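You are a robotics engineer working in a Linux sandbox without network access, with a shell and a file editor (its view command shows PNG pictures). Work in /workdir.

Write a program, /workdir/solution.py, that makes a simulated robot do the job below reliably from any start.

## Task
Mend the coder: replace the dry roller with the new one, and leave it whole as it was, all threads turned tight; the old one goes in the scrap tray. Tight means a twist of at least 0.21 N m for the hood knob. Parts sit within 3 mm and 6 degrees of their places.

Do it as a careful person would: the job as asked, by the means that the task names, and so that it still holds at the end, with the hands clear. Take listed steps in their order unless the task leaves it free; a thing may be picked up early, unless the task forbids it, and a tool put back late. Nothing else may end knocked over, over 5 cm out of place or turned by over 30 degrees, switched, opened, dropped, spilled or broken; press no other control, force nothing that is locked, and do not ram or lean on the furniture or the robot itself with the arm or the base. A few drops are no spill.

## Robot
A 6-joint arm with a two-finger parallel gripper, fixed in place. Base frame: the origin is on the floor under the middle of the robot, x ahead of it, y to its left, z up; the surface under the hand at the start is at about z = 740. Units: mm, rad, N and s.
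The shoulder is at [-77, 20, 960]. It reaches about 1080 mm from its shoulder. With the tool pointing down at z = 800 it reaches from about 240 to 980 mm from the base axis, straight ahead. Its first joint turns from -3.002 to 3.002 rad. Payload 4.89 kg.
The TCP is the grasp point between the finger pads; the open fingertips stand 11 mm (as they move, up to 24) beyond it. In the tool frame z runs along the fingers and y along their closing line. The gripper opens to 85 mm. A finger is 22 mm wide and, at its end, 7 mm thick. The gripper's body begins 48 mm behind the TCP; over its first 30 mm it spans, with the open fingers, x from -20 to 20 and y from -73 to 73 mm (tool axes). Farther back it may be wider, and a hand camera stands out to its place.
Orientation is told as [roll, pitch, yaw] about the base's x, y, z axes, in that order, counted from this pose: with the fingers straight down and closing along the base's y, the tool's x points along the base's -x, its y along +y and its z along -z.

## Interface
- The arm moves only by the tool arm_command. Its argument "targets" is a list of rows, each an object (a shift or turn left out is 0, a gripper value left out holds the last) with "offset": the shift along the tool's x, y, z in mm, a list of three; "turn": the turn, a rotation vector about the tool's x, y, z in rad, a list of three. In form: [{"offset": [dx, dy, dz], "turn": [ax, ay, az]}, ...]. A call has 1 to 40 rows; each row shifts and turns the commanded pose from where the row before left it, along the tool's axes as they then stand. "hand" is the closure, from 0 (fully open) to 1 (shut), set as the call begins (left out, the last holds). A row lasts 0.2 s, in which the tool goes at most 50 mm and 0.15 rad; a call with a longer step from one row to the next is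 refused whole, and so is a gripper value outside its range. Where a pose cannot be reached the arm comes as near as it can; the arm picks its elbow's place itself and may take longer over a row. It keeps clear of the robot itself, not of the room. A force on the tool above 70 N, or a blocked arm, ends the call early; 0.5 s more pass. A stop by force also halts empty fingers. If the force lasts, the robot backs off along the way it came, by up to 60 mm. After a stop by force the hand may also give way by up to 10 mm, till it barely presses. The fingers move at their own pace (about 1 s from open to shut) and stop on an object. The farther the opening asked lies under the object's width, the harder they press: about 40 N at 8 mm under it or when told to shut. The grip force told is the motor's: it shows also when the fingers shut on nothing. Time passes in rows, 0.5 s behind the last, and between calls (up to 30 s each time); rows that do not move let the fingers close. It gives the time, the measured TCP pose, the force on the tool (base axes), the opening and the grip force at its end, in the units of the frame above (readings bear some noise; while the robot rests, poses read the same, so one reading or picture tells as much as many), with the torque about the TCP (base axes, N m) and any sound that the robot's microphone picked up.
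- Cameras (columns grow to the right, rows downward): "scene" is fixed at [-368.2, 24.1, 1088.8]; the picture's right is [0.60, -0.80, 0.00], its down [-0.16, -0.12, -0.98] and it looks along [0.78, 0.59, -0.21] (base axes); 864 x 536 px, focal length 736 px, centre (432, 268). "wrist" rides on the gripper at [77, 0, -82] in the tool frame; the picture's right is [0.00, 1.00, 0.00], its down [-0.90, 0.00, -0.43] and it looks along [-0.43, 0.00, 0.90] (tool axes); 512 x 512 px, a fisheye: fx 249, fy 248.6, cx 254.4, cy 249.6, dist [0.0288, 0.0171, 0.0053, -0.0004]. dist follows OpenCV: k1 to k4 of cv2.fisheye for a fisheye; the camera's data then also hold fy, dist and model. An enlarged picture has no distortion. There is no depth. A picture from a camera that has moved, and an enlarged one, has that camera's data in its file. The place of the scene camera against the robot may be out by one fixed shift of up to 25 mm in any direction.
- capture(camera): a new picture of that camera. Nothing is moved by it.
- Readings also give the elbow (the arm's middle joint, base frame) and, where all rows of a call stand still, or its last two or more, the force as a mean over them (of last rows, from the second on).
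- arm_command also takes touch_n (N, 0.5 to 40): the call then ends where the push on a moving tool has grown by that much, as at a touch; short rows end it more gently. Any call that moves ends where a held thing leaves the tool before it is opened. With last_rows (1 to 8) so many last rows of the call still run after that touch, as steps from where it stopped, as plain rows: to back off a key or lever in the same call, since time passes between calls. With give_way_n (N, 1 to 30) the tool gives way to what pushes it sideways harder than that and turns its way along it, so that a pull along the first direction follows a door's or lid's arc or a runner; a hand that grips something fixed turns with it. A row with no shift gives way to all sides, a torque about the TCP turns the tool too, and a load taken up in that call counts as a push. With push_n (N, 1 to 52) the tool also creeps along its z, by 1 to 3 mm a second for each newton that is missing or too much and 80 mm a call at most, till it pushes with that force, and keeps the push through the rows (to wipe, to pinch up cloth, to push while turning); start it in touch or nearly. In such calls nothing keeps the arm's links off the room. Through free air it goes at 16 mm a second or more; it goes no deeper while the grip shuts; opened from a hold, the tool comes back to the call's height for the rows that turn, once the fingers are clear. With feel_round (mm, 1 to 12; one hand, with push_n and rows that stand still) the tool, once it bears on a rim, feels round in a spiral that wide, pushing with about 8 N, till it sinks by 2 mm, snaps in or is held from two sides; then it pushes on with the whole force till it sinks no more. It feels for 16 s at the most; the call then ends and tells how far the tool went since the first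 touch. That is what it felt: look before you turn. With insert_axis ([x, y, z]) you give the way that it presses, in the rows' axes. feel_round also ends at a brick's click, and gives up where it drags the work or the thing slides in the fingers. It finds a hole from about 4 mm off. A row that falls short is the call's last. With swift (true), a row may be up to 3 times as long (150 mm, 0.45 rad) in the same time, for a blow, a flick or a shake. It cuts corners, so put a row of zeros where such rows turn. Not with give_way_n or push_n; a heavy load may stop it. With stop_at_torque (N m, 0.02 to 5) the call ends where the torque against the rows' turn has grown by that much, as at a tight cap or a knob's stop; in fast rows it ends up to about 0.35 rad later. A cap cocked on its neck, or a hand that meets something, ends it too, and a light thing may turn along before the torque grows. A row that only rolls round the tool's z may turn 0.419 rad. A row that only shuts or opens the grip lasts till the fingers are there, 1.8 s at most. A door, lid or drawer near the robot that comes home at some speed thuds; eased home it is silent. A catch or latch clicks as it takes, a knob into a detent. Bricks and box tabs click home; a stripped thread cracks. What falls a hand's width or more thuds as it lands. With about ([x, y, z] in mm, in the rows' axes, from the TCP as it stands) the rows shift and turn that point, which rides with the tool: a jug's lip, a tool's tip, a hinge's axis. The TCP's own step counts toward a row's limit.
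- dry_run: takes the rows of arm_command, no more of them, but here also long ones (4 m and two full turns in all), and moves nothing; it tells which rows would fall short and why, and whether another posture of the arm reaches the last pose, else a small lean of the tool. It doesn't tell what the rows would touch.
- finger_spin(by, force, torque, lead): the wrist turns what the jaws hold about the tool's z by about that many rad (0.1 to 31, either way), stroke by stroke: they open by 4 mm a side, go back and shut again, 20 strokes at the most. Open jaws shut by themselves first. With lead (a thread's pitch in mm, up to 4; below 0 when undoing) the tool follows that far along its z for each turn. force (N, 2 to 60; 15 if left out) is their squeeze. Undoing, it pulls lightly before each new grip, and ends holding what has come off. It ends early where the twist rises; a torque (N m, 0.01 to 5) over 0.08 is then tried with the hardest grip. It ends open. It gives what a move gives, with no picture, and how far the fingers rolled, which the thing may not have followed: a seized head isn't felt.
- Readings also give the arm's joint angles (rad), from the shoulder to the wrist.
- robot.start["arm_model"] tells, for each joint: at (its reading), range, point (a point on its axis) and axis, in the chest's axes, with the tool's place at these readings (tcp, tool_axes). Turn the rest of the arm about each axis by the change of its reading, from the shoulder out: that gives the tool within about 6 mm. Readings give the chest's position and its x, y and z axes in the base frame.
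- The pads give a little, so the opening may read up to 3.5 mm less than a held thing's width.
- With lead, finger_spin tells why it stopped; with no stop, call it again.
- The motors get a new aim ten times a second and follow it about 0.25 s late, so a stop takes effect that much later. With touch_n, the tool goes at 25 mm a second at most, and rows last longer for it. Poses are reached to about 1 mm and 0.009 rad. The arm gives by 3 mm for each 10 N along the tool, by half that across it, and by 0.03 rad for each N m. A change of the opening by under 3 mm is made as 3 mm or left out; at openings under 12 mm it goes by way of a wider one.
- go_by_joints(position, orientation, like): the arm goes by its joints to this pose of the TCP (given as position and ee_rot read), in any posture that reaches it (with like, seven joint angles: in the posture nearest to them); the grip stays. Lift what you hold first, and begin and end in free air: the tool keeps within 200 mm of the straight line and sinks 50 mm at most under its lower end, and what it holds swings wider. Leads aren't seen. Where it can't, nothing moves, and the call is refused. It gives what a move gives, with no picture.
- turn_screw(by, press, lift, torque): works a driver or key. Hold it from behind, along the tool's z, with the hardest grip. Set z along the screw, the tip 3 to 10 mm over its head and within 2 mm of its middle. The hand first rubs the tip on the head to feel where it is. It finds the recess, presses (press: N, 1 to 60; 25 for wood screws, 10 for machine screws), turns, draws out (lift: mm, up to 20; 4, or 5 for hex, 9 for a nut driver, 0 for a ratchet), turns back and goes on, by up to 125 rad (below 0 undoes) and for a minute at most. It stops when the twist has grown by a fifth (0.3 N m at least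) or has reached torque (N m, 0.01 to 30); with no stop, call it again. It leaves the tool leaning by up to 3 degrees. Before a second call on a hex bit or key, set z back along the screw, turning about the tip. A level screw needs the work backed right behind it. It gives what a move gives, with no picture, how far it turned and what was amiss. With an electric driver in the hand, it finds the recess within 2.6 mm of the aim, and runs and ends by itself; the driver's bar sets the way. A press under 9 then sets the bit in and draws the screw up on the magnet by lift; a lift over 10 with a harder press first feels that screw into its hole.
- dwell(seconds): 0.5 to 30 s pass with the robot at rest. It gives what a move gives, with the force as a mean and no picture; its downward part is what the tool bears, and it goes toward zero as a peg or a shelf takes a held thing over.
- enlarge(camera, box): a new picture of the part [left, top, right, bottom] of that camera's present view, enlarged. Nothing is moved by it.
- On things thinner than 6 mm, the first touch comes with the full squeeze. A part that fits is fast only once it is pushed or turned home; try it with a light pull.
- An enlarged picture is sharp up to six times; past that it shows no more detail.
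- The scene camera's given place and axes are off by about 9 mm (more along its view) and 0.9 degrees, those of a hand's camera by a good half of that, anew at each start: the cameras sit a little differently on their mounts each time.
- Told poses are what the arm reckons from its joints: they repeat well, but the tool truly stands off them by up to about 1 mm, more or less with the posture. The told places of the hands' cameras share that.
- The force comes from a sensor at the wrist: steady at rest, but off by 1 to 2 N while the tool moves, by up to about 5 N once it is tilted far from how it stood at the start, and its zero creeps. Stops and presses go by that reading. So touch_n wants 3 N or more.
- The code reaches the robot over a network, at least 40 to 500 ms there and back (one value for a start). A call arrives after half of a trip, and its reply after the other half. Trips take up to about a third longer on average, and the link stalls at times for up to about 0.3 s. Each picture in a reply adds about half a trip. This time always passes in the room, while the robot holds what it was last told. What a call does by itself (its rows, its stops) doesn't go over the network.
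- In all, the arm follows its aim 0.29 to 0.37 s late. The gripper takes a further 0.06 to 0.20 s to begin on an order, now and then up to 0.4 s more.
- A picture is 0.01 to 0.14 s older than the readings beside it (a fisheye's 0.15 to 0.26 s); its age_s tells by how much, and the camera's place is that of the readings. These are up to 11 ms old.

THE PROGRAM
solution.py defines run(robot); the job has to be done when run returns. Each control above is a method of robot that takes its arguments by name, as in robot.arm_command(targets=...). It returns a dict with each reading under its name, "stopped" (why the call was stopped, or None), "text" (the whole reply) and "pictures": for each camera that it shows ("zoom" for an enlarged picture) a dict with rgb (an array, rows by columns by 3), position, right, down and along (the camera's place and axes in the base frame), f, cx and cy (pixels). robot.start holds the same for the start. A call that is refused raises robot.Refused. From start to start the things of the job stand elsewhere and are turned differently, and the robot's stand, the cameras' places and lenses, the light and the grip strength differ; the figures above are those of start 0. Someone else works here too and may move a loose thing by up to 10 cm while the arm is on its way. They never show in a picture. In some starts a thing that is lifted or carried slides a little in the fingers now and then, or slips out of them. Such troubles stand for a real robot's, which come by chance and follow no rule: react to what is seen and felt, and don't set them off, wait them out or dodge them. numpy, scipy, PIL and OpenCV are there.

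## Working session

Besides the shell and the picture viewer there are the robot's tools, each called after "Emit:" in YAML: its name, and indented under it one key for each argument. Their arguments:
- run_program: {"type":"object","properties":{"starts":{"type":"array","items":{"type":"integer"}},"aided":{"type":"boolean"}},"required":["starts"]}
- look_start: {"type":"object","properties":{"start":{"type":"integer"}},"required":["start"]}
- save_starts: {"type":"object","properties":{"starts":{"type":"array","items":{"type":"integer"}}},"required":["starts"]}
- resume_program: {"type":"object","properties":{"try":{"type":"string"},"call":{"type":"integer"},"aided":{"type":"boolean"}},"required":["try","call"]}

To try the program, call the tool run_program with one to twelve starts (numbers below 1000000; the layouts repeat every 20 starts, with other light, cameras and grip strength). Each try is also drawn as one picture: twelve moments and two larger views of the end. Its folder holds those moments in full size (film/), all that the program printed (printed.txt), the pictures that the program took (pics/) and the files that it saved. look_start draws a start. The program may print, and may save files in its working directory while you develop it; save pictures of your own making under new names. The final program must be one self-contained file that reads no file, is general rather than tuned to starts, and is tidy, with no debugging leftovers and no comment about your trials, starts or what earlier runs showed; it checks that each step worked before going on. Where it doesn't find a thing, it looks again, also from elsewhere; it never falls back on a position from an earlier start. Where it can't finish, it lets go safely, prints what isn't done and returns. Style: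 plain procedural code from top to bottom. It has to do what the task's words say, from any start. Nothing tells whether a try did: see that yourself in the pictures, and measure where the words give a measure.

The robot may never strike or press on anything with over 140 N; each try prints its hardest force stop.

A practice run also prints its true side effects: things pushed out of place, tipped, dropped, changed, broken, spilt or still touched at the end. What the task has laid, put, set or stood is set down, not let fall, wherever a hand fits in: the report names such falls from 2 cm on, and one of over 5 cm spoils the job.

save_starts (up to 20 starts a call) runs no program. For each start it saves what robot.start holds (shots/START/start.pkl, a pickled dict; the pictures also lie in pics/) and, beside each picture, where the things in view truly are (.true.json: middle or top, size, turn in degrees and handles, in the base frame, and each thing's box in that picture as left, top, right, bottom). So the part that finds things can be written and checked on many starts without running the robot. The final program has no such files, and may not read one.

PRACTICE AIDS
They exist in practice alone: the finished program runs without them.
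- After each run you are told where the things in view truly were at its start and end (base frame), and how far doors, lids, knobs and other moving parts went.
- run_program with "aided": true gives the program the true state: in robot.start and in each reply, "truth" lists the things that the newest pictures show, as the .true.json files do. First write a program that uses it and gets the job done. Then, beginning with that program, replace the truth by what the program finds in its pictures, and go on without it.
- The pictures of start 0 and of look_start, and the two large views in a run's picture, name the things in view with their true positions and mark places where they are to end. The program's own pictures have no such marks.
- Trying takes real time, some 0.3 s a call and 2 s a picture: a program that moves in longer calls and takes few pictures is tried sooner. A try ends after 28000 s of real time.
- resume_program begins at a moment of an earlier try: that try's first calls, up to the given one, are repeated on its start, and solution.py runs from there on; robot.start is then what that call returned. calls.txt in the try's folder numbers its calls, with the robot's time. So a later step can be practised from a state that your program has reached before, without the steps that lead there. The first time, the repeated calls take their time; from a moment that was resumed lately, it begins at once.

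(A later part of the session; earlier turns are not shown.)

```bash
cd /workdir; ls; cat build.sh; wc -l src/*.py; cat src/d_look.py
```

```text
build.sh
chk.py
dev.py
drop.py
drops.py
e1.py
e10.py
e11.py
e12.py
e13.py
e14.py
e15.py
e16.py
e17.py
e18.py
e19.py
e2.py
e20.py
e3.py
e4.py
e5.py
e6.py
e7.py
e8.py
e9.py
ed.py
exp.py
exp2.py
exp3.py
harness.py
lg.sh
lib0.py
logs.py
mont.py
old
pics
pk3.py
runs
shots
show.py
solution.py
src
start0
t1.py
t10.py
t11.py
t12.py
t13.py
t14.py
t15.py
t16.py
t17.py
t18.py
t19.py
t2.py
t20.py
t21.py
t22.py
t23.py
t24.py
t25.py
t26.py
t27.py
t28.py
t29.py
t3.py
t30.py
t31.py
t32.py
t33.py
t34.py
t35.py
t36.py
t37.py
t38.py
t39.py
t4.py
t40.py
t41.py
t42.py
t5.py
t6.py
t7.py
t8.py
t9.py
vw.py
w
#!/bin/bash
# build.sh [extra files]: solution.py from the source parts
cd /workdir; cat src/a_head.py src/b_vision.py src/c_motion.py src/d_look.py src/e_job.py "$@" > solution.py; python -c "import ast;ast.parse(open('solution.py').read())"; wc -l solution.py
  222 src/a_head.py
  307 src/b_vision.py
  154 src/c_motion.py
  244 src/d_look.py
  332 src/e_job.py
 1259 total


# ---------------------------------------------------------------- looking

def wide_view():
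    return as_view(cell["robot"].capture(camera="wrist")["pictures"]["wrist"], cell["reading"])


def close_view(point, radius):
    """An enlarged picture of what lies round a point, or the whole one if that takes up most of it."""
    first, hand = cell["first view"], hand_pose()
    lens = dict(first, position=placed(hand, local(first["tool"], first["position"])),
                axes=hand[1] @ first["tool"][1].T @ first["axes"])
    middle, size = project(lens, point), np.array(first["rgb"].shape[1::-1])
    half = max(40, lens["f"] * radius / np.linalg.norm(point - lens["position"]))
    if half > 130 or np.linalg.norm(middle - size / 2) + half > size.min() / 2:
        return wide_view()
    box = [int(edge) for edge in np.concatenate([middle - half, middle + half])]
    return as_view(cell["robot"].enlarge(camera="wrist", box=box)["pictures"]["zoom"], cell["reading"])


def twins(view, name, pose):
    """The pose, and those that are easily taken for it: with the lobes between, or upside down if a face shows."""
    turns = [UP * 0.42, UP * -0.42] if name == "knob" else []
    if name in ("knob", "cap") and abs(unit(pose[0] - view["position"]) @ pose[1][:, 2]) > 0.5:
        turns.append([np.pi, 0, 0])
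    return [pose] + [(pose[0], pose[1] @ turned(turn)) for turn in turns]


def seen_again(name, pose, least=GOOD_FIT):
    """The part's pose if it still is about where it was, else None. On its seat, less of it has to show."""
    view = close_view(pose[0], PARTS[name]["radius"] + 25)
    level, loose = (4, 4, 0.2, 0.002, 0.002, 0.15), (4, 4, 4, 0.1, 0.1, 0.15)
    for play, share in ((level, 0.75), (loose, 0.75), (level, 0.4 if on_seat(name, pose) else least)):
        found = best_fit(view, name, twins(view, name, pose), play, 5, least=share)
        if found:
            return found
    return None


def resting_poses(view, name, patch, ways, levels):
    """Poses of a part that shows as this patch and lies in one of these ways on one of these levels over the bench."""
    pixel = project(view, patch)
    return [(on_level(view, pixel, cell["bench"] + level - underside(name, (np.zeros(3), axes))), axes)
            for axes in ways for level in levels]


def on_leaflet(view, name, spot):
    """Whether a patch is a drawing: behind the coder, not in the tray and with little bare bench round it."""
    if local(cell["coder"], spot)[1] < 90 or ("tray" in cell["seen"] and in_tray(spot, cell["seen"]["tray"])):
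        return False
    around = project(view, at_height(spot, 0) + ring(PARTS[name]["radius"] + 35, 0))
    return sampled(bare_bench(view).astype(np.uint8), around[None]).sum() <= 0.4 * usable(view, around).sum()


def spots_of(name):
    """Where the part may lie, the nearest to its last place first. In the shade the dry roller can pass for the new."""
    view = wide_view()
    spots = [spot for spot in patches(view, name, cell["bench"] + 0.7 * PARTS[name]["height"])
             if not on_leaflet(view, name, spot)]
    if name == "new roller":
        spots = [spot for spot in spots if apart(spot, cell["seen"]["dry roller"][0]) > 20]
    return sorted(spots, key=lambda spot: apart(spot, cell["seen"].get(name, cell["coder"])[0]))


def sighted(name):
    """The part's pose as the camera finds it from here, else None. A tipped hood is always made out afresh."""
    part, last = PARTS[name], cell["seen"].get(name)
    found = last and (name != "hood" or tilt(last) < 0.3) and seen_again(name, last)
    if found:
        return found
    spots, views, reach = spots_of(name), [], 4 + part["radius"] / 7
    for spot in spots[:8]:
        views.append(close_view(spot, part["radius"] + 35))
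        guesses = likeliest(views[-1], name, resting_poses(views[-1], name, spot, part["rests"], [0]), 25, 16)
        found = best_fit(views[-1], name, guesses, (8, 8, 0.2, 0.002, 0.002, 0.3), reach, least=0.75)
        if found:
            return found
    for spot, view in zip(spots[:4], views):
        levels = [0, 36, 76, 96] if apart(spot, cell["coder"][0]) < 150 else [0]
        guesses = resting_poses(view, name, spot, part["rests"] + part.get("leans", []), levels)
        found = best_fit(view, name, likeliest(view, name, guesses, 25, 40), (8, 8, 8, 0.3, 0.3, 0.3), reach)
        if found:
            return found
    return None


def hood_from_all_sides(pose):
    """The hood's pose by three slanting views. It is clear and nearly a plain box, so that one view can mislead."""
    views = []
    for yaw in cell["facing"] + np.array([-1.3, 1.3, 0]):
        hover(pose[0] - turned(UP * yaw) @ [50, 0, 0], yaw=yaw)
        views.append(close_view(pose[0], 90))
    turns = Rotation.from_euler("XZ", list(itertools.product(range(0, 360, 90), (0, 180))), degrees=True).as_matrix()
    poses = [fit(views, {"hood": (pose[0], pose[1] @ turn)}, (5, 5, 5, 0.1, 0.1, 0.15), (8, 5, 3, 2, 1, 0.6))[0]["hood"]
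             for turn in turns]
    hover(pose[0])
    return max(poses, key=lambda found: sum(max(borne_out(view, "hood", found)[1], -300) for view in views))


def locate(name):
    """Look for a part where it last was, then from above all round the coder. Ends over it."""
    around = [(0, -60), (220, -60), (-220, -60), (-280, -280), (0, -280), (280, -280), (320, 60), (-320, 60)]
    lookouts = [(placed(cell["coder"], [x, y, 0]), SURVEY_HEIGHT) for x, y in around]
    last = cell["seen"].get(name)
    if last:
        lookouts.insert(0, (last[0], TRAVEL_HEIGHT))
    for point, height in lookouts:
        hover(point, height, **({} if cell["held"] else {"hand": 0.0}))
        pose = sighted(name)
        if pose and (height > TRAVEL_HEIGHT or apart(pose[0], point) > 20):
            cell["seen"][name] = pose
            hover(pose[0])
            pose = sighted(name)
        if pose and name == "hood" and (cell["attempt"] or not last or apart(pose[0], last[0]) > 10):
            pose = hood_from_all_sides(pose)
        if pose:
            cell["seen"][name] = pose
            return pose
        cell["seen"].pop(name, None)
    raise RuntimeError(f"the {name} is nowhere to be seen")


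def check_hold():
    """Measure how the part sits in the fingers. Tells whether the picture showed it."""
    name, (middle, axes), tool = cell["held"], held_pose(), hand_pose()[1]
    view = close_view(middle, PARTS[name]["radius"] + 25)
    spin = 0.2 if name == "knob" else 0.01
    found = best_fit(view, name, twins(view, name, (middle, axes)), (3, 1, 4, 0.002, 0.02, spin), 5, tool, 0.85)
    if not found:
        outward = np.arange(-10, finger_reach(cell["span"]) + PARTS[name]["height"] / 2 + 5, 4) - cell["hold"][0][2]
        slides = itertools.product(range(-10, 11, 5), outward, np.linspace(-0.45, 0.45, 7))
        guesses = [guess for x, z, swing in slides
                   for guess in twins(view, name, (middle + tool @ [x, 0, z], turned(tool[:, 1] * swing) @ axes))]
        guesses = [(middle, axes)] + likeliest(view, name, guesses, 0, 12)
        found = best_fit(view, name, guesses, (5, 1, 5, 0.002, 0.1, spin), 5, tool, 0.6)
    if found:
        hold(name, found)
    return bool(found)


def bench_room(name=None, pose=None):
    """A grid of points on the bench, and how far each is from anything but bare bench and this part."""
    view = wide_view()
    bare = bare_bench(view)
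    if name:
        halo = 12 * view["f"] / np.linalg.norm(pose[0] - view["position"])
        bare = bare | (cv2.dilate(drawn(view, name, pose)[0], disc(halo)) > 0)
    grid, bare = from_above(view, bare, cell["bench"])
    bare = cv2.morphologyEx(bare, cv2.MORPH_CLOSE, disc(2))
    return grid, 2 * (cv2.distanceTransform(bare, cv2.DIST_L2, 5) - cv2.distanceTransform(1 - bare, cv2.DIST_L2, 5))


def crowding(name, hand, span):
    """How near the fingers, the gripper's body, the camera and the wrist would come to things other than this part."""
    (grid, room), side = cell["room"], open_width(span) / 2
    points = placed(hand, np.vstack([
        block((-11, 11), (-side - 5, side + 5), (20,)), block((0,), (-side - 25, side + 25), (-20,)),
        block((-20, 20), (-73, 73), (-55,)), block((70, 100), (-15, 15), (-65,)),
        block((-40, 40), (0,), (-150, -240, -330))]))
    free = sampled(room, ((points - grid[0, 0]) / 2)[None, :, 1::-1])[0]
    crowded = np.exp(-(np.maximum(free, -40) + 0.4 * (points[:, 2] - cell["bench"])) / 15).sum()
    points = placed(hand, np.vstack([
        block((-11, 0, 11), (-side - 8, -side, -span / 2 - 3, span / 2 + 3, side, side + 8), (finger_reach(span), 0)),
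        block((-14, 0, 14), (-side - 30, -side - 15, side + 15, side + 30), (-25,)),
        block((-20, 0, 20), np.linspace(-73, 73, 15), (-48,)), block((-40, 40), (-40, 0, 40), (-80, -110, -140, -170)),
        block(np.linspace(30, 100, 8), np.linspace(-20, 20, 5), (-62,))]))
    gaps = [gap(points, cell["coder"], [BASE, MOTOR, WHEEL_AND_SPINDLE, STUD])]
    for other, pose in cell["seen"].items():
        if other == "tray":
            gaps.append(gap(points, pose, TRAY_WALLS))
        elif other != name:
            half = np.vstack(PARTS[other]["pieces"]).max(axis=0)
            gaps.append((np.abs(local(pose, points)) - half).max(axis=1).min())
    return crowded + np.sum(np.clip(8 - np.array(gaps), 0, 20) ** 2) / 8


def coder_in_view(view, patch):
    """The poses of hood and knob, if the coder stands at this amber patch. The knob tells the hood's ends apart."""
    play, up_to_knob = (10, 10, 10, 0.002, 0.002, 0.3), np.subtract(PARTS["knob"]["seat"], PARTS["hood"]["seat"])
    guesses = [(at_height(patch, PARTS["hood"]["seat"][2]), axes) for axes in attitudes([0], range(0, 360, 10))]
    hood = best_fit(view, "hood", likeliest(view, "hood", guesses, 35, 6), play, 8, least=0.5)
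    for axes in ([hood[1], hood[1] @ turned(UP * np.pi)] if hood else []):
        pixel = project(view, placed((hood[0], axes), up_to_knob))
        guesses = [(on_level(view, pixel, cell["bench"] + PARTS["knob"]["seat"][2] + higher), spun)
                   for higher in (-12, 0, 12) for spun in attitudes([0], range(0, 72, 12))]
        knob = best_fit(view, "knob", likeliest(view, "knob", guesses, 14, 4), play, 3, least=0.75)
        if knob:
            pixel = project(view, knob[0])
            guesses = [(on_level(view, pixel, knob[0][2] + higher) - axes @ up_to_knob, axes)
                       for higher in (0, -6, 6, 12)]
            hood = best_fit(view, "hood", guesses + [(hood[0], axes)], play, 5, least=0.55)
            return hood and {"hood": hood, "knob": knob}
    return None


def search_coder():
    """Look where the scene camera has something amber, then all along the bench."""
    scene = as_view(cell["robot"].capture(camera="scene")["pictures"]["scene"])
    _, _, stats, middles = cv2.connectedComponentsWithStats(coloured(scene, "amber").astype(np.uint8))
    largest = np.argsort(-stats[1:, cv2.CC_STAT_AREA])[:2]
    lookouts = [on_level(scene, middles[1 + label], cell["bench"] + 66) for label in largest]
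    lookouts = [point for point in lookouts if 350 < apart(point, cell["pivot"]) < 1100]
    lookouts += [cell["pivot"] + turned(UP * angle) @ [650, 0, 0] for angle in (1.4, 0.9, 0.45, 0, -0.45, -0.9, -1.4)]
    for point in lookouts:
        outward = unit((point - cell["pivot"]) * [1, 1, 0])
        hover(point - 70 * outward, SURVEY_HEIGHT, heading(outward), hand=0.0)
        view = wide_view()
        cell["white"] = bench_colour(view)
        for patch in patches(view, "hood", cell["bench"] + 96):
            for yaw in heading(patch - cell["pivot"]) + np.array([0, 0.8, -0.8]):
                hover(patch, SURVEY_HEIGHT, yaw)
                poses = coder_in_view(close_view(patch, 130), patch)
                if poses:
                    return poses
    raise RuntimeError("the coder is nowhere to be seen")


def measure_coder():
    """Find the coder, and from three views of it and a touch, its place and the camera's place on its mount."""
    cell["mount"] = np.zeros(6)
    (middle, axes), views = search_coder()["hood"], []
    for yaw in heading(axes[:, 0]) + np.array([np.pi, 0, np.pi / 2]):
        hover(middle + turned(UP * yaw) @ [40, 0, 0], yaw=yaw)
        views.append(close_view(middle + 30 * UP, 85))
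    near, far = coder_in_view(views[0], middle), coder_in_view(views[1], middle)
    if not near or not far:
        raise RuntimeError("the coder is not made out from close by")
    poses = {name: (at_height((near[name][0] + far[name][0]) / 2, PARTS[name]["seat"][2]), near[name][1])
             for name in near}
    cell["mount"][:3] = (poses["hood"][0] - near["hood"][0]) @ views[0]["axes"]
    for touched in (False, True):
        poses = {name: (at_height(pose[0], PARTS[name]["seat"][2]), turned(UP * heading(pose[1][:, 0])))
                 for name, pose in poses.items()}
        poses, cell["mount"] = fit(views, poses, (5, 5, 1e-4, 1e-4, 1e-4, 0.1), (5, 3, 3, 2, 1, 1, 0.6),
                                   mount_play=(6, 6, 6, 0.012, 0.012, 0.012))
        if min(np.mean([borne_out(view, name, poses[name])[0] for view in views]) for name in poses) < GOOD_FIT:
            raise RuntimeError("the views of the coder do not agree")
        if not touched:
            cell["bench"] = felt_top("knob", poses["knob"]) - PARTS["knob"]["seat"][2] - PARTS["knob"]["height"] / 2
    axes = poses["hood"][1]
    origins = [poses[name][0] - axes @ PARTS[name]["seat"] for name in poses]
    cell["coder"], cell["facing"] = (np.mean(origins, axis=0), axes), heading(axes[:, 1])
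    cell["seen"] = {name: seat_pose(name) for name in ("hood", "cap", "dry roller")} | {"knob": poses["knob"]}
```

```bash
cd /workdir; cat src/e_job.py
```

```text
# ---------------------------------------------------------------- handling parts

def fingertips(axes, span):
    """How far the fingertips reach below the TCP as they close on something that wide."""
    side = open_width(span) / 2 + 7
    return -(block((-11, 11), (-side, side), (finger_reach(span),)) @ axes.T)[:, 2].min()


def grip_point(name, pose, axes):
    """The TCP's place to grip a part: the part no deeper than the pads, the fingertips short of what it rests on."""
    x, _, z = local((pose[0], axes), corners_of(name, pose)).T
    point = pose[0] - max(PARTS[name]["grip"], -z[np.abs(x) < 20].min() - 18) * axes[:, 2]
    lowest = point[2] - fingertips(axes, breadth(name, pose, axes[:, 1]))
    return point + axes[:, 2] * max(0, underside(name, pose) + 2 - lowest) / axes[2, 2]


def upright_lean(name, axes):
    """The lean that sets a part upright which has these axes in the tool's frame.

    A hood held crosswise is stood on end, from where the next grip can right it.
    """
    if name == "dry roller" or (crosswise(axes) and name != "hood"):
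        return 0.0
    x, _, z = FINGERS_DOWN @ axes[:, 0 if crosswise(axes) else 2]
    lean = -np.arctan2(x, z)
    lean = (lean + 1.2) % np.pi - 1.2 if name == "new roller" or crosswise(axes) else (lean + 2.4) % (2 * np.pi) - 2.4
    return lean if abs(lean) > 0.025 else 0.0


def seat_yaw(name):
    """The yaw at which the fingers pass the print wheel and the stud; it is reversed with each new attempt."""
    return cell["facing"] if name == "knob" else heading(cell["coder"][1][:, 0]) + np.pi * (cell["attempt"] % 2)


def closing_lines(name, pose):
    """The directions in which the fingers can close on a part."""
    if name == "hood":
        return [sign * line for line in pose[1].T[1:] for sign in (1, -1) if abs(line[2]) < 0.75]
    first = heading(pose[1][:, 2]) if np.sin(tilt(pose)) > 0.15 else cell["facing"]
    return list(ring(1, 0, 48) @ turned(UP * first).T)


def choose_grip(name, pose):
    """The hand's angles to take a part: in reach, clear of other things, square to it and fit to set it upright."""
    if on_seat(name, pose):
        return seat_yaw(name), 0
    options = []
    for line, lean in itertools.product(closing_lines(name, pose), (0, -0.3, -0.55, 0.3)):
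        yaw, roll = heading(line) - np.pi / 2, np.arcsin(line[2])
        axes = tool_axes(yaw, lean, roll)
        point, held = grip_point(name, pose, axes), axes.T @ pose[1]
        needed = upright_lean(name, held)
        cost = crowding(name, (point, axes), breadth(name, pose, line))
        cost += strain(point, yaw) + 0.05 * abs(wrapped(yaw - cell["facing"])) + 2 * abs(lean) + 2 * abs(roll)
        cost += 5 * abs(needed - np.clip(needed, *LEAN_RANGE)) + 6 * (crosswise(held) and name != "dry roller")
        cost += 12 * (0.1 < abs(held[1, 2]) < 0.95 and np.sin(tilt(pose)) > 0.15)
        cost += sum(5 for other in cell["in vain"] if abs(wrapped(yaw - other)) < 0.2)
        options.append((cost, (yaw, lean, roll), point, point - 70 * axes[:, 2]))
    for _, angles, point, before in sorted(options, key=lambda option: option[0]):
        if in_reach([aloft(before), before, point, aloft(point)], angles):
            cell["in vain"].append(angles[0])
            return angles
    raise RuntimeError(f"the {name} is out of reach")


def straddle(name, pose):
    """Bring the open fingers down round a part, looking at it on the way. Gives its pose."""
    cell["room"] = bench_room(name, pose)
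    angles = choose_grip(name, pose)
    axes = tool_axes(*angles)
    cell["span"] = breadth(name, pose, axes[:, 1])
    move(aloft(grip_point(name, pose, axes) - 70 * axes[:, 2]), angles, hand=closure(open_width(cell["span"])))
    for back in (70, 35, 0):
        if move(grip_point(name, pose, axes) - back * axes[:, 2], angles, longest=10, touch_n=4):
            raise RuntimeError(f"the hand touched something on its way to the {name}")
        found = seen_again(name, pose, 0.45)
        cell["seen"][name] = found or pose
        if not found or abs((found[0] - hand_pose()[0]) @ axes[:, 1]) > 7 or found[1][:, 2] @ pose[1][:, 2] < 0.9:
            raise RuntimeError(f"the {name} does not lie as it did")
        if abs(angles[1]) < 0.4 or np.linalg.norm(found[0] - pose[0]) > 6:
            pose = found
    return pose


def spin_knob(way, **options):
    """Turn the knob on its stud until finger_spin names a reason to stop. Gives that reply."""
    home, start = seat_pose("knob")[0] + UP * PARTS["knob"]["grip"], hand_pose()[0][2]
    turns = 0
    for _ in range(7):
        reply = command("finger_spin", by=25 * way, force=20, lead=THREAD_PITCH * way, **options)
        cell["aim"] = hand_pose()
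        if reply["stopped"] or "stopped:" in reply["text"]:
            return reply
        turns += float(reply["fingers rolled"]) / (2 * np.pi)
        move(home + UP * np.clip(start - turns * THREAD_PITCH - home[2], 0, THREAD_LENGTH), (hand_angles()[0], 0))
    raise RuntimeError("the knob turns without end")


def take(name, pose):
    """Grip a part and lift it; the knob is first turned off its stud."""
    pose = straddle(name, pose)
    if name == "knob" and on_seat(name, pose):
        depth = hand_pose()[0][2] - pose[0][2]
        spin_knob(-1)
        pose = hand_pose()[0] - UP * depth, hand_pose()[1] @ FINGERS_DOWN @ turned(UP * np.pi / 2)
    else:
        set_fingers(cell["span"] - 8)
    if abs(cell["reading"]["gripper_width"] - cell["span"]) > 4:
        set_fingers(open_width(cell["span"]))
        raise RuntimeError(f"the fingers did not close on the {name}")
    hold(name, pose)
    cell["set down"].discard(name)
    if move(cell["aim"][0] + 20 * UP, longest=5, touch_n=38):
        cell["held"], cell["seen"][name] = None, pose
        set_fingers(open_width(cell["span"]))
        raise RuntimeError(f"the {name} is stuck")
    cell["in vain"], cell["early touches"] = [], 0
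    rise()


def release():
    cell["set down"].add(cell["held"])
    cell["held"] = None
    set_fingers(open_width(cell["span"]))
    rise()


def resting_hand(point, height, yaw):
    """The TCP's place and the angles that rest the held part, as upright as they can, at that height over the bench."""
    name, (middle, held) = cell["held"], cell["hold"]
    angles = yaw, np.clip(upright_lean(name, held), *LEAN_RANGE)
    axes = tool_axes(*angles)
    below = max(-underside(name, (axes @ middle, axes @ held)), fingertips(axes, cell["span"]))
    return at_height(point - axes @ middle, height + below), angles


def lower_onto(point, height, yaw):
    """Set the held part down at that height over the bench. A touch that comes too early is believed the fourth time."""
    name = cell["held"]
    rest, angles = resting_hand(point, height, yaw)
    move(aloft(rest), angles)
    for clear in (25, -8, -25):
        check_hold()
        rest, angles = resting_hand(point, height, yaw)
        if move(rest + clear * UP, angles, longest=10, touch_n=4):
            break
    else:
        raise RuntimeError(f"the {name} came to no rest")
    check_hold()
    middle, axes = held_pose()
    early = min(hand_pose()[0][2] - rest[2], underside(name, (middle, axes)) - cell["bench"] - height)
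    if early > 12 and cell["early touches"] < 3:
        cell["early touches"] += 1
        raise RuntimeError(f"something is in the way of the {name}")
    if abs(axes[2, 2]) > 0.9:
        axes = swung(axes, UP)
    cell["seen"][name] = at_height(middle, height - underside(name, (np.zeros(3), axes))), axes
    release()


def park():
    """Set the held part down on a bare spot, best before the coder.

    A second try looks at the bench from higher up. After several attempts the part is laid down
    turned, so that the next grip can come from another side.
    """
    name = cell["held"]
    if not cell["room"]:
        hover(placed(cell["coder"], [0, -60, 0]), SURVEY_HEIGHT)
        cell["room"] = bench_room()
    check_hold()
    grid, room = cell["room"]
    x, y, _ = np.moveaxis(local(cell["coder"], grid), -1, 0)
    stretch = np.maximum(apart(np.moveaxis(grid, -1, 0), cell["pivot"]) - 720, 0)
    spare = room - PARTS[name]["radius"]
    cost = np.hypot(x, y) + stretch + 3 * np.maximum(y + 100, 0) + 6 * np.maximum(70 - spare, 0) + 1e4 * (spare < 22)
    best = np.unravel_index(cost.argmin(), cost.shape)
    options, wanted = [], np.pi / 2 * (cell["attempt"] > 2)
    for turn in np.radians(np.arange(-165, 181, 15)):
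        rest, angles = resting_hand(grid[best], 0, hand_angles()[0] + turn)
        crowded = crowding(name, (rest, tool_axes(*angles)), cell["span"])
        options.append((crowded + strain(rest, angles[0]) + 0.1 * abs(turn - wanted), angles, rest))
    cell["room"] = None
    if spare[best] < 22:
        raise RuntimeError(f"there is no room on the bench for the {name}")
    for _, angles, rest in sorted(options, key=lambda option: option[0]):
        if in_reach([aloft(rest), rest], angles):
            return lower_onto(grid[best], 0, angles[0])
    raise RuntimeError(f"the arm does not reach the free spot for the {name}")


def seating_pose(name):
    """The TCP's place and the hand's angles that put the held part on its seat."""
    if not check_hold():
        raise RuntimeError(f"the picture does not show how the {name} sits in the fingers")
    part, (middle, axes) = PARTS[name], cell["hold"]
    lean = upright_lean(name, axes)
    overlap = finger_reach(cell["span"]) - middle[2] + part["height"] / 2
    if crosswise(axes) or abs(lean) > 0.15 or abs(middle[0]) > max(8, part["radius"] / 4) \
            or not 4 < overlap < part["height"] + 0.5:
        raise RuntimeError(f"the {name} needs a new grip")
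    yaw = seat_yaw(name)
    if name == "hood":
        yaw = heading(cell["coder"][1][:, 0]) - heading(tool_axes(0, lean) @ axes[:, 0])
    rest = seat_pose(name)[0] + UP * (THREAD_LENGTH if name == "knob" else 0)
    return rest - tool_axes(yaw, lean) @ middle, (yaw, lean)


def seat(name):
    """Lower the held part onto its seat, feeling round for it if need be, and let go once it is down."""
    entry = UP * PARTS[name]["entry"]
    goal, angles = seating_pose(name)
    move(aloft(goal), angles)
    for _ in range(3):
        for _ in range(3):
            move(goal + entry, angles, longest=20)
            goal, angles = seating_pose(name)
            if apart(hand_pose()[0], goal) < 0.8:
                break
        move(goal + entry, angles)
        move(goal - 5 * UP, angles, longest=10, touch_n=5)
        if hand_pose()[0][2] > goal[2] + 1.8:
            command("arm_command", targets=[STILL] * 5, push_n=12, feel_round=5)
            cell["aim"] = hand_pose()
        if hand_pose()[0][2] < goal[2] + (2.5 if name == "knob" else 4.5):
            cell["held"] = None
            set_fingers(open_width(cell["span"]))
            return
        move(cell["aim"][0] * [1, 1, 0] + UP * (goal + entry)[2], longest=10)
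    raise RuntimeError(f"the {name} does not go onto its seat")


# ---------------------------------------------------------------- the steps of the job

def take_off(name):
    pose = locate(name)
    x, y, _ = local(cell["coder"], pose[0])
    if abs(x) < 110 + PARTS[name]["radius"] and abs(y) < 55 + PARTS[name]["radius"]:
        take(name, pose)
        park()


def scrap(name):
    """Set a part down in the scrap tray and see that it lies there. One that fell in is set down anew, if it can be."""
    for last in (False, True):
        tray, pose = locate("tray"), locate(name)
        if in_tray(pose[0], tray) and (name in cell["set down"] or cell["attempt"] > 6):
            return
        if last:
            raise RuntimeError(f"the {name} does not lie in the tray")
        take(name, pose)
        tray = locate("tray")
        across = heading(tray[1][:, 1])
        lower_onto(tray[0], 4, across if np.cos(across - cell["facing"]) > 0 else across + np.pi)


def tighten_knob():
    """Screw the knob down from where it stands on the stud."""
    move(seat_pose("knob")[0] + UP * (PARTS["knob"]["grip"] + THREAD_LENGTH), (cell["facing"], 0))
    if "rose to the torque" not in spin_knob(1, torque=TIGHT)["text"]:
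        raise RuntimeError("the knob did not come tight")


def put_on(name):
    """Put a part on its seat, and check by eye and by touch that it is home."""
    take(name, locate(name))
    seat(name)
    if name == "knob":
        tighten_knob()
    rise()
    hover(seat_pose(name)[0], yaw=hand_angles()[0], hand=0.0)
    cell["seen"][name] = seat_pose(name)
    pose = sighted(name)
    if not pose or not on_seat(name, pose):
        raise RuntimeError(f"the {name} is not on its seat")
    cell["seen"][name] = pose
    if "roller" not in name:
        high = felt_top(name, pose, 12 if name == "cap" else 4) - seat_pose(name)[0][2] - PARTS[name]["height"] / 2
        if high > 1.5:
            raise RuntimeError(f"the {name} stands {high:.1f} mm too high")


def persist(step, *arguments):
    """Try a step till it works, each time with an empty hand. Tells whether it did."""
    for cell["attempt"] in range(ATTEMPTS):
        try:
            rise()
            if cell["held"]:
                park()
            step(*arguments)
            return True
        except (RuntimeError, cell["robot"].Refused) as mishap:
            print(f"Trying again: {mishap}.")
    return False


def hands_clear():
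    """Leave the hand open and high. What could not be parked is lowered where it is."""
    if cell["held"]:
        move(at_height(cell["aim"][0], 20), longest=10, touch_n=4)
        release()
    rise()
    set_fingers(85)


def run(robot):
    start = robot.start
    chest = np.array(start["chest position"], float), np.array(start["chest axes"], float).T
    cell.update({"robot": robot, "reading": start, "bench": 740.0, "mount": np.zeros(6), "held": None, "seen": {},
                 "room": None, "in vain": [], "early touches": 0, "set down": set(),
                 "pivot": placed(chest, start["arm_model"]["point"][0]),
                 "first view": as_view(start["pictures"]["wrist"], start)})
    cell["aim"] = hand_pose()
    steps = [("find the coder", measure_coder),
             ("unscrew the knob", take_off, "knob"),
             ("lift the hood off", take_off, "hood"),
             ("pull the cap off", take_off, "cap"),
             ("put the dry roller into the scrap tray", scrap, "dry roller"),
             ("put the new roller on", put_on, "new roller"),
             ("press the cap on", put_on, "cap"),
             ("put the hood on", put_on, "hood"),
             ("screw the knob tight", put_on, "knob")]
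    while steps and persist(*steps[0][1:]):
        steps.pop(0)
    persist(rise)
    try:
        hands_clear()
    except (RuntimeError, robot.Refused) as mishap:
        print(f"The hand may not be clear: {mishap}.")
    print("Not done: " + "; ".join(step[0] for step in steps) + "." if steps else "The coder is mended.")
```

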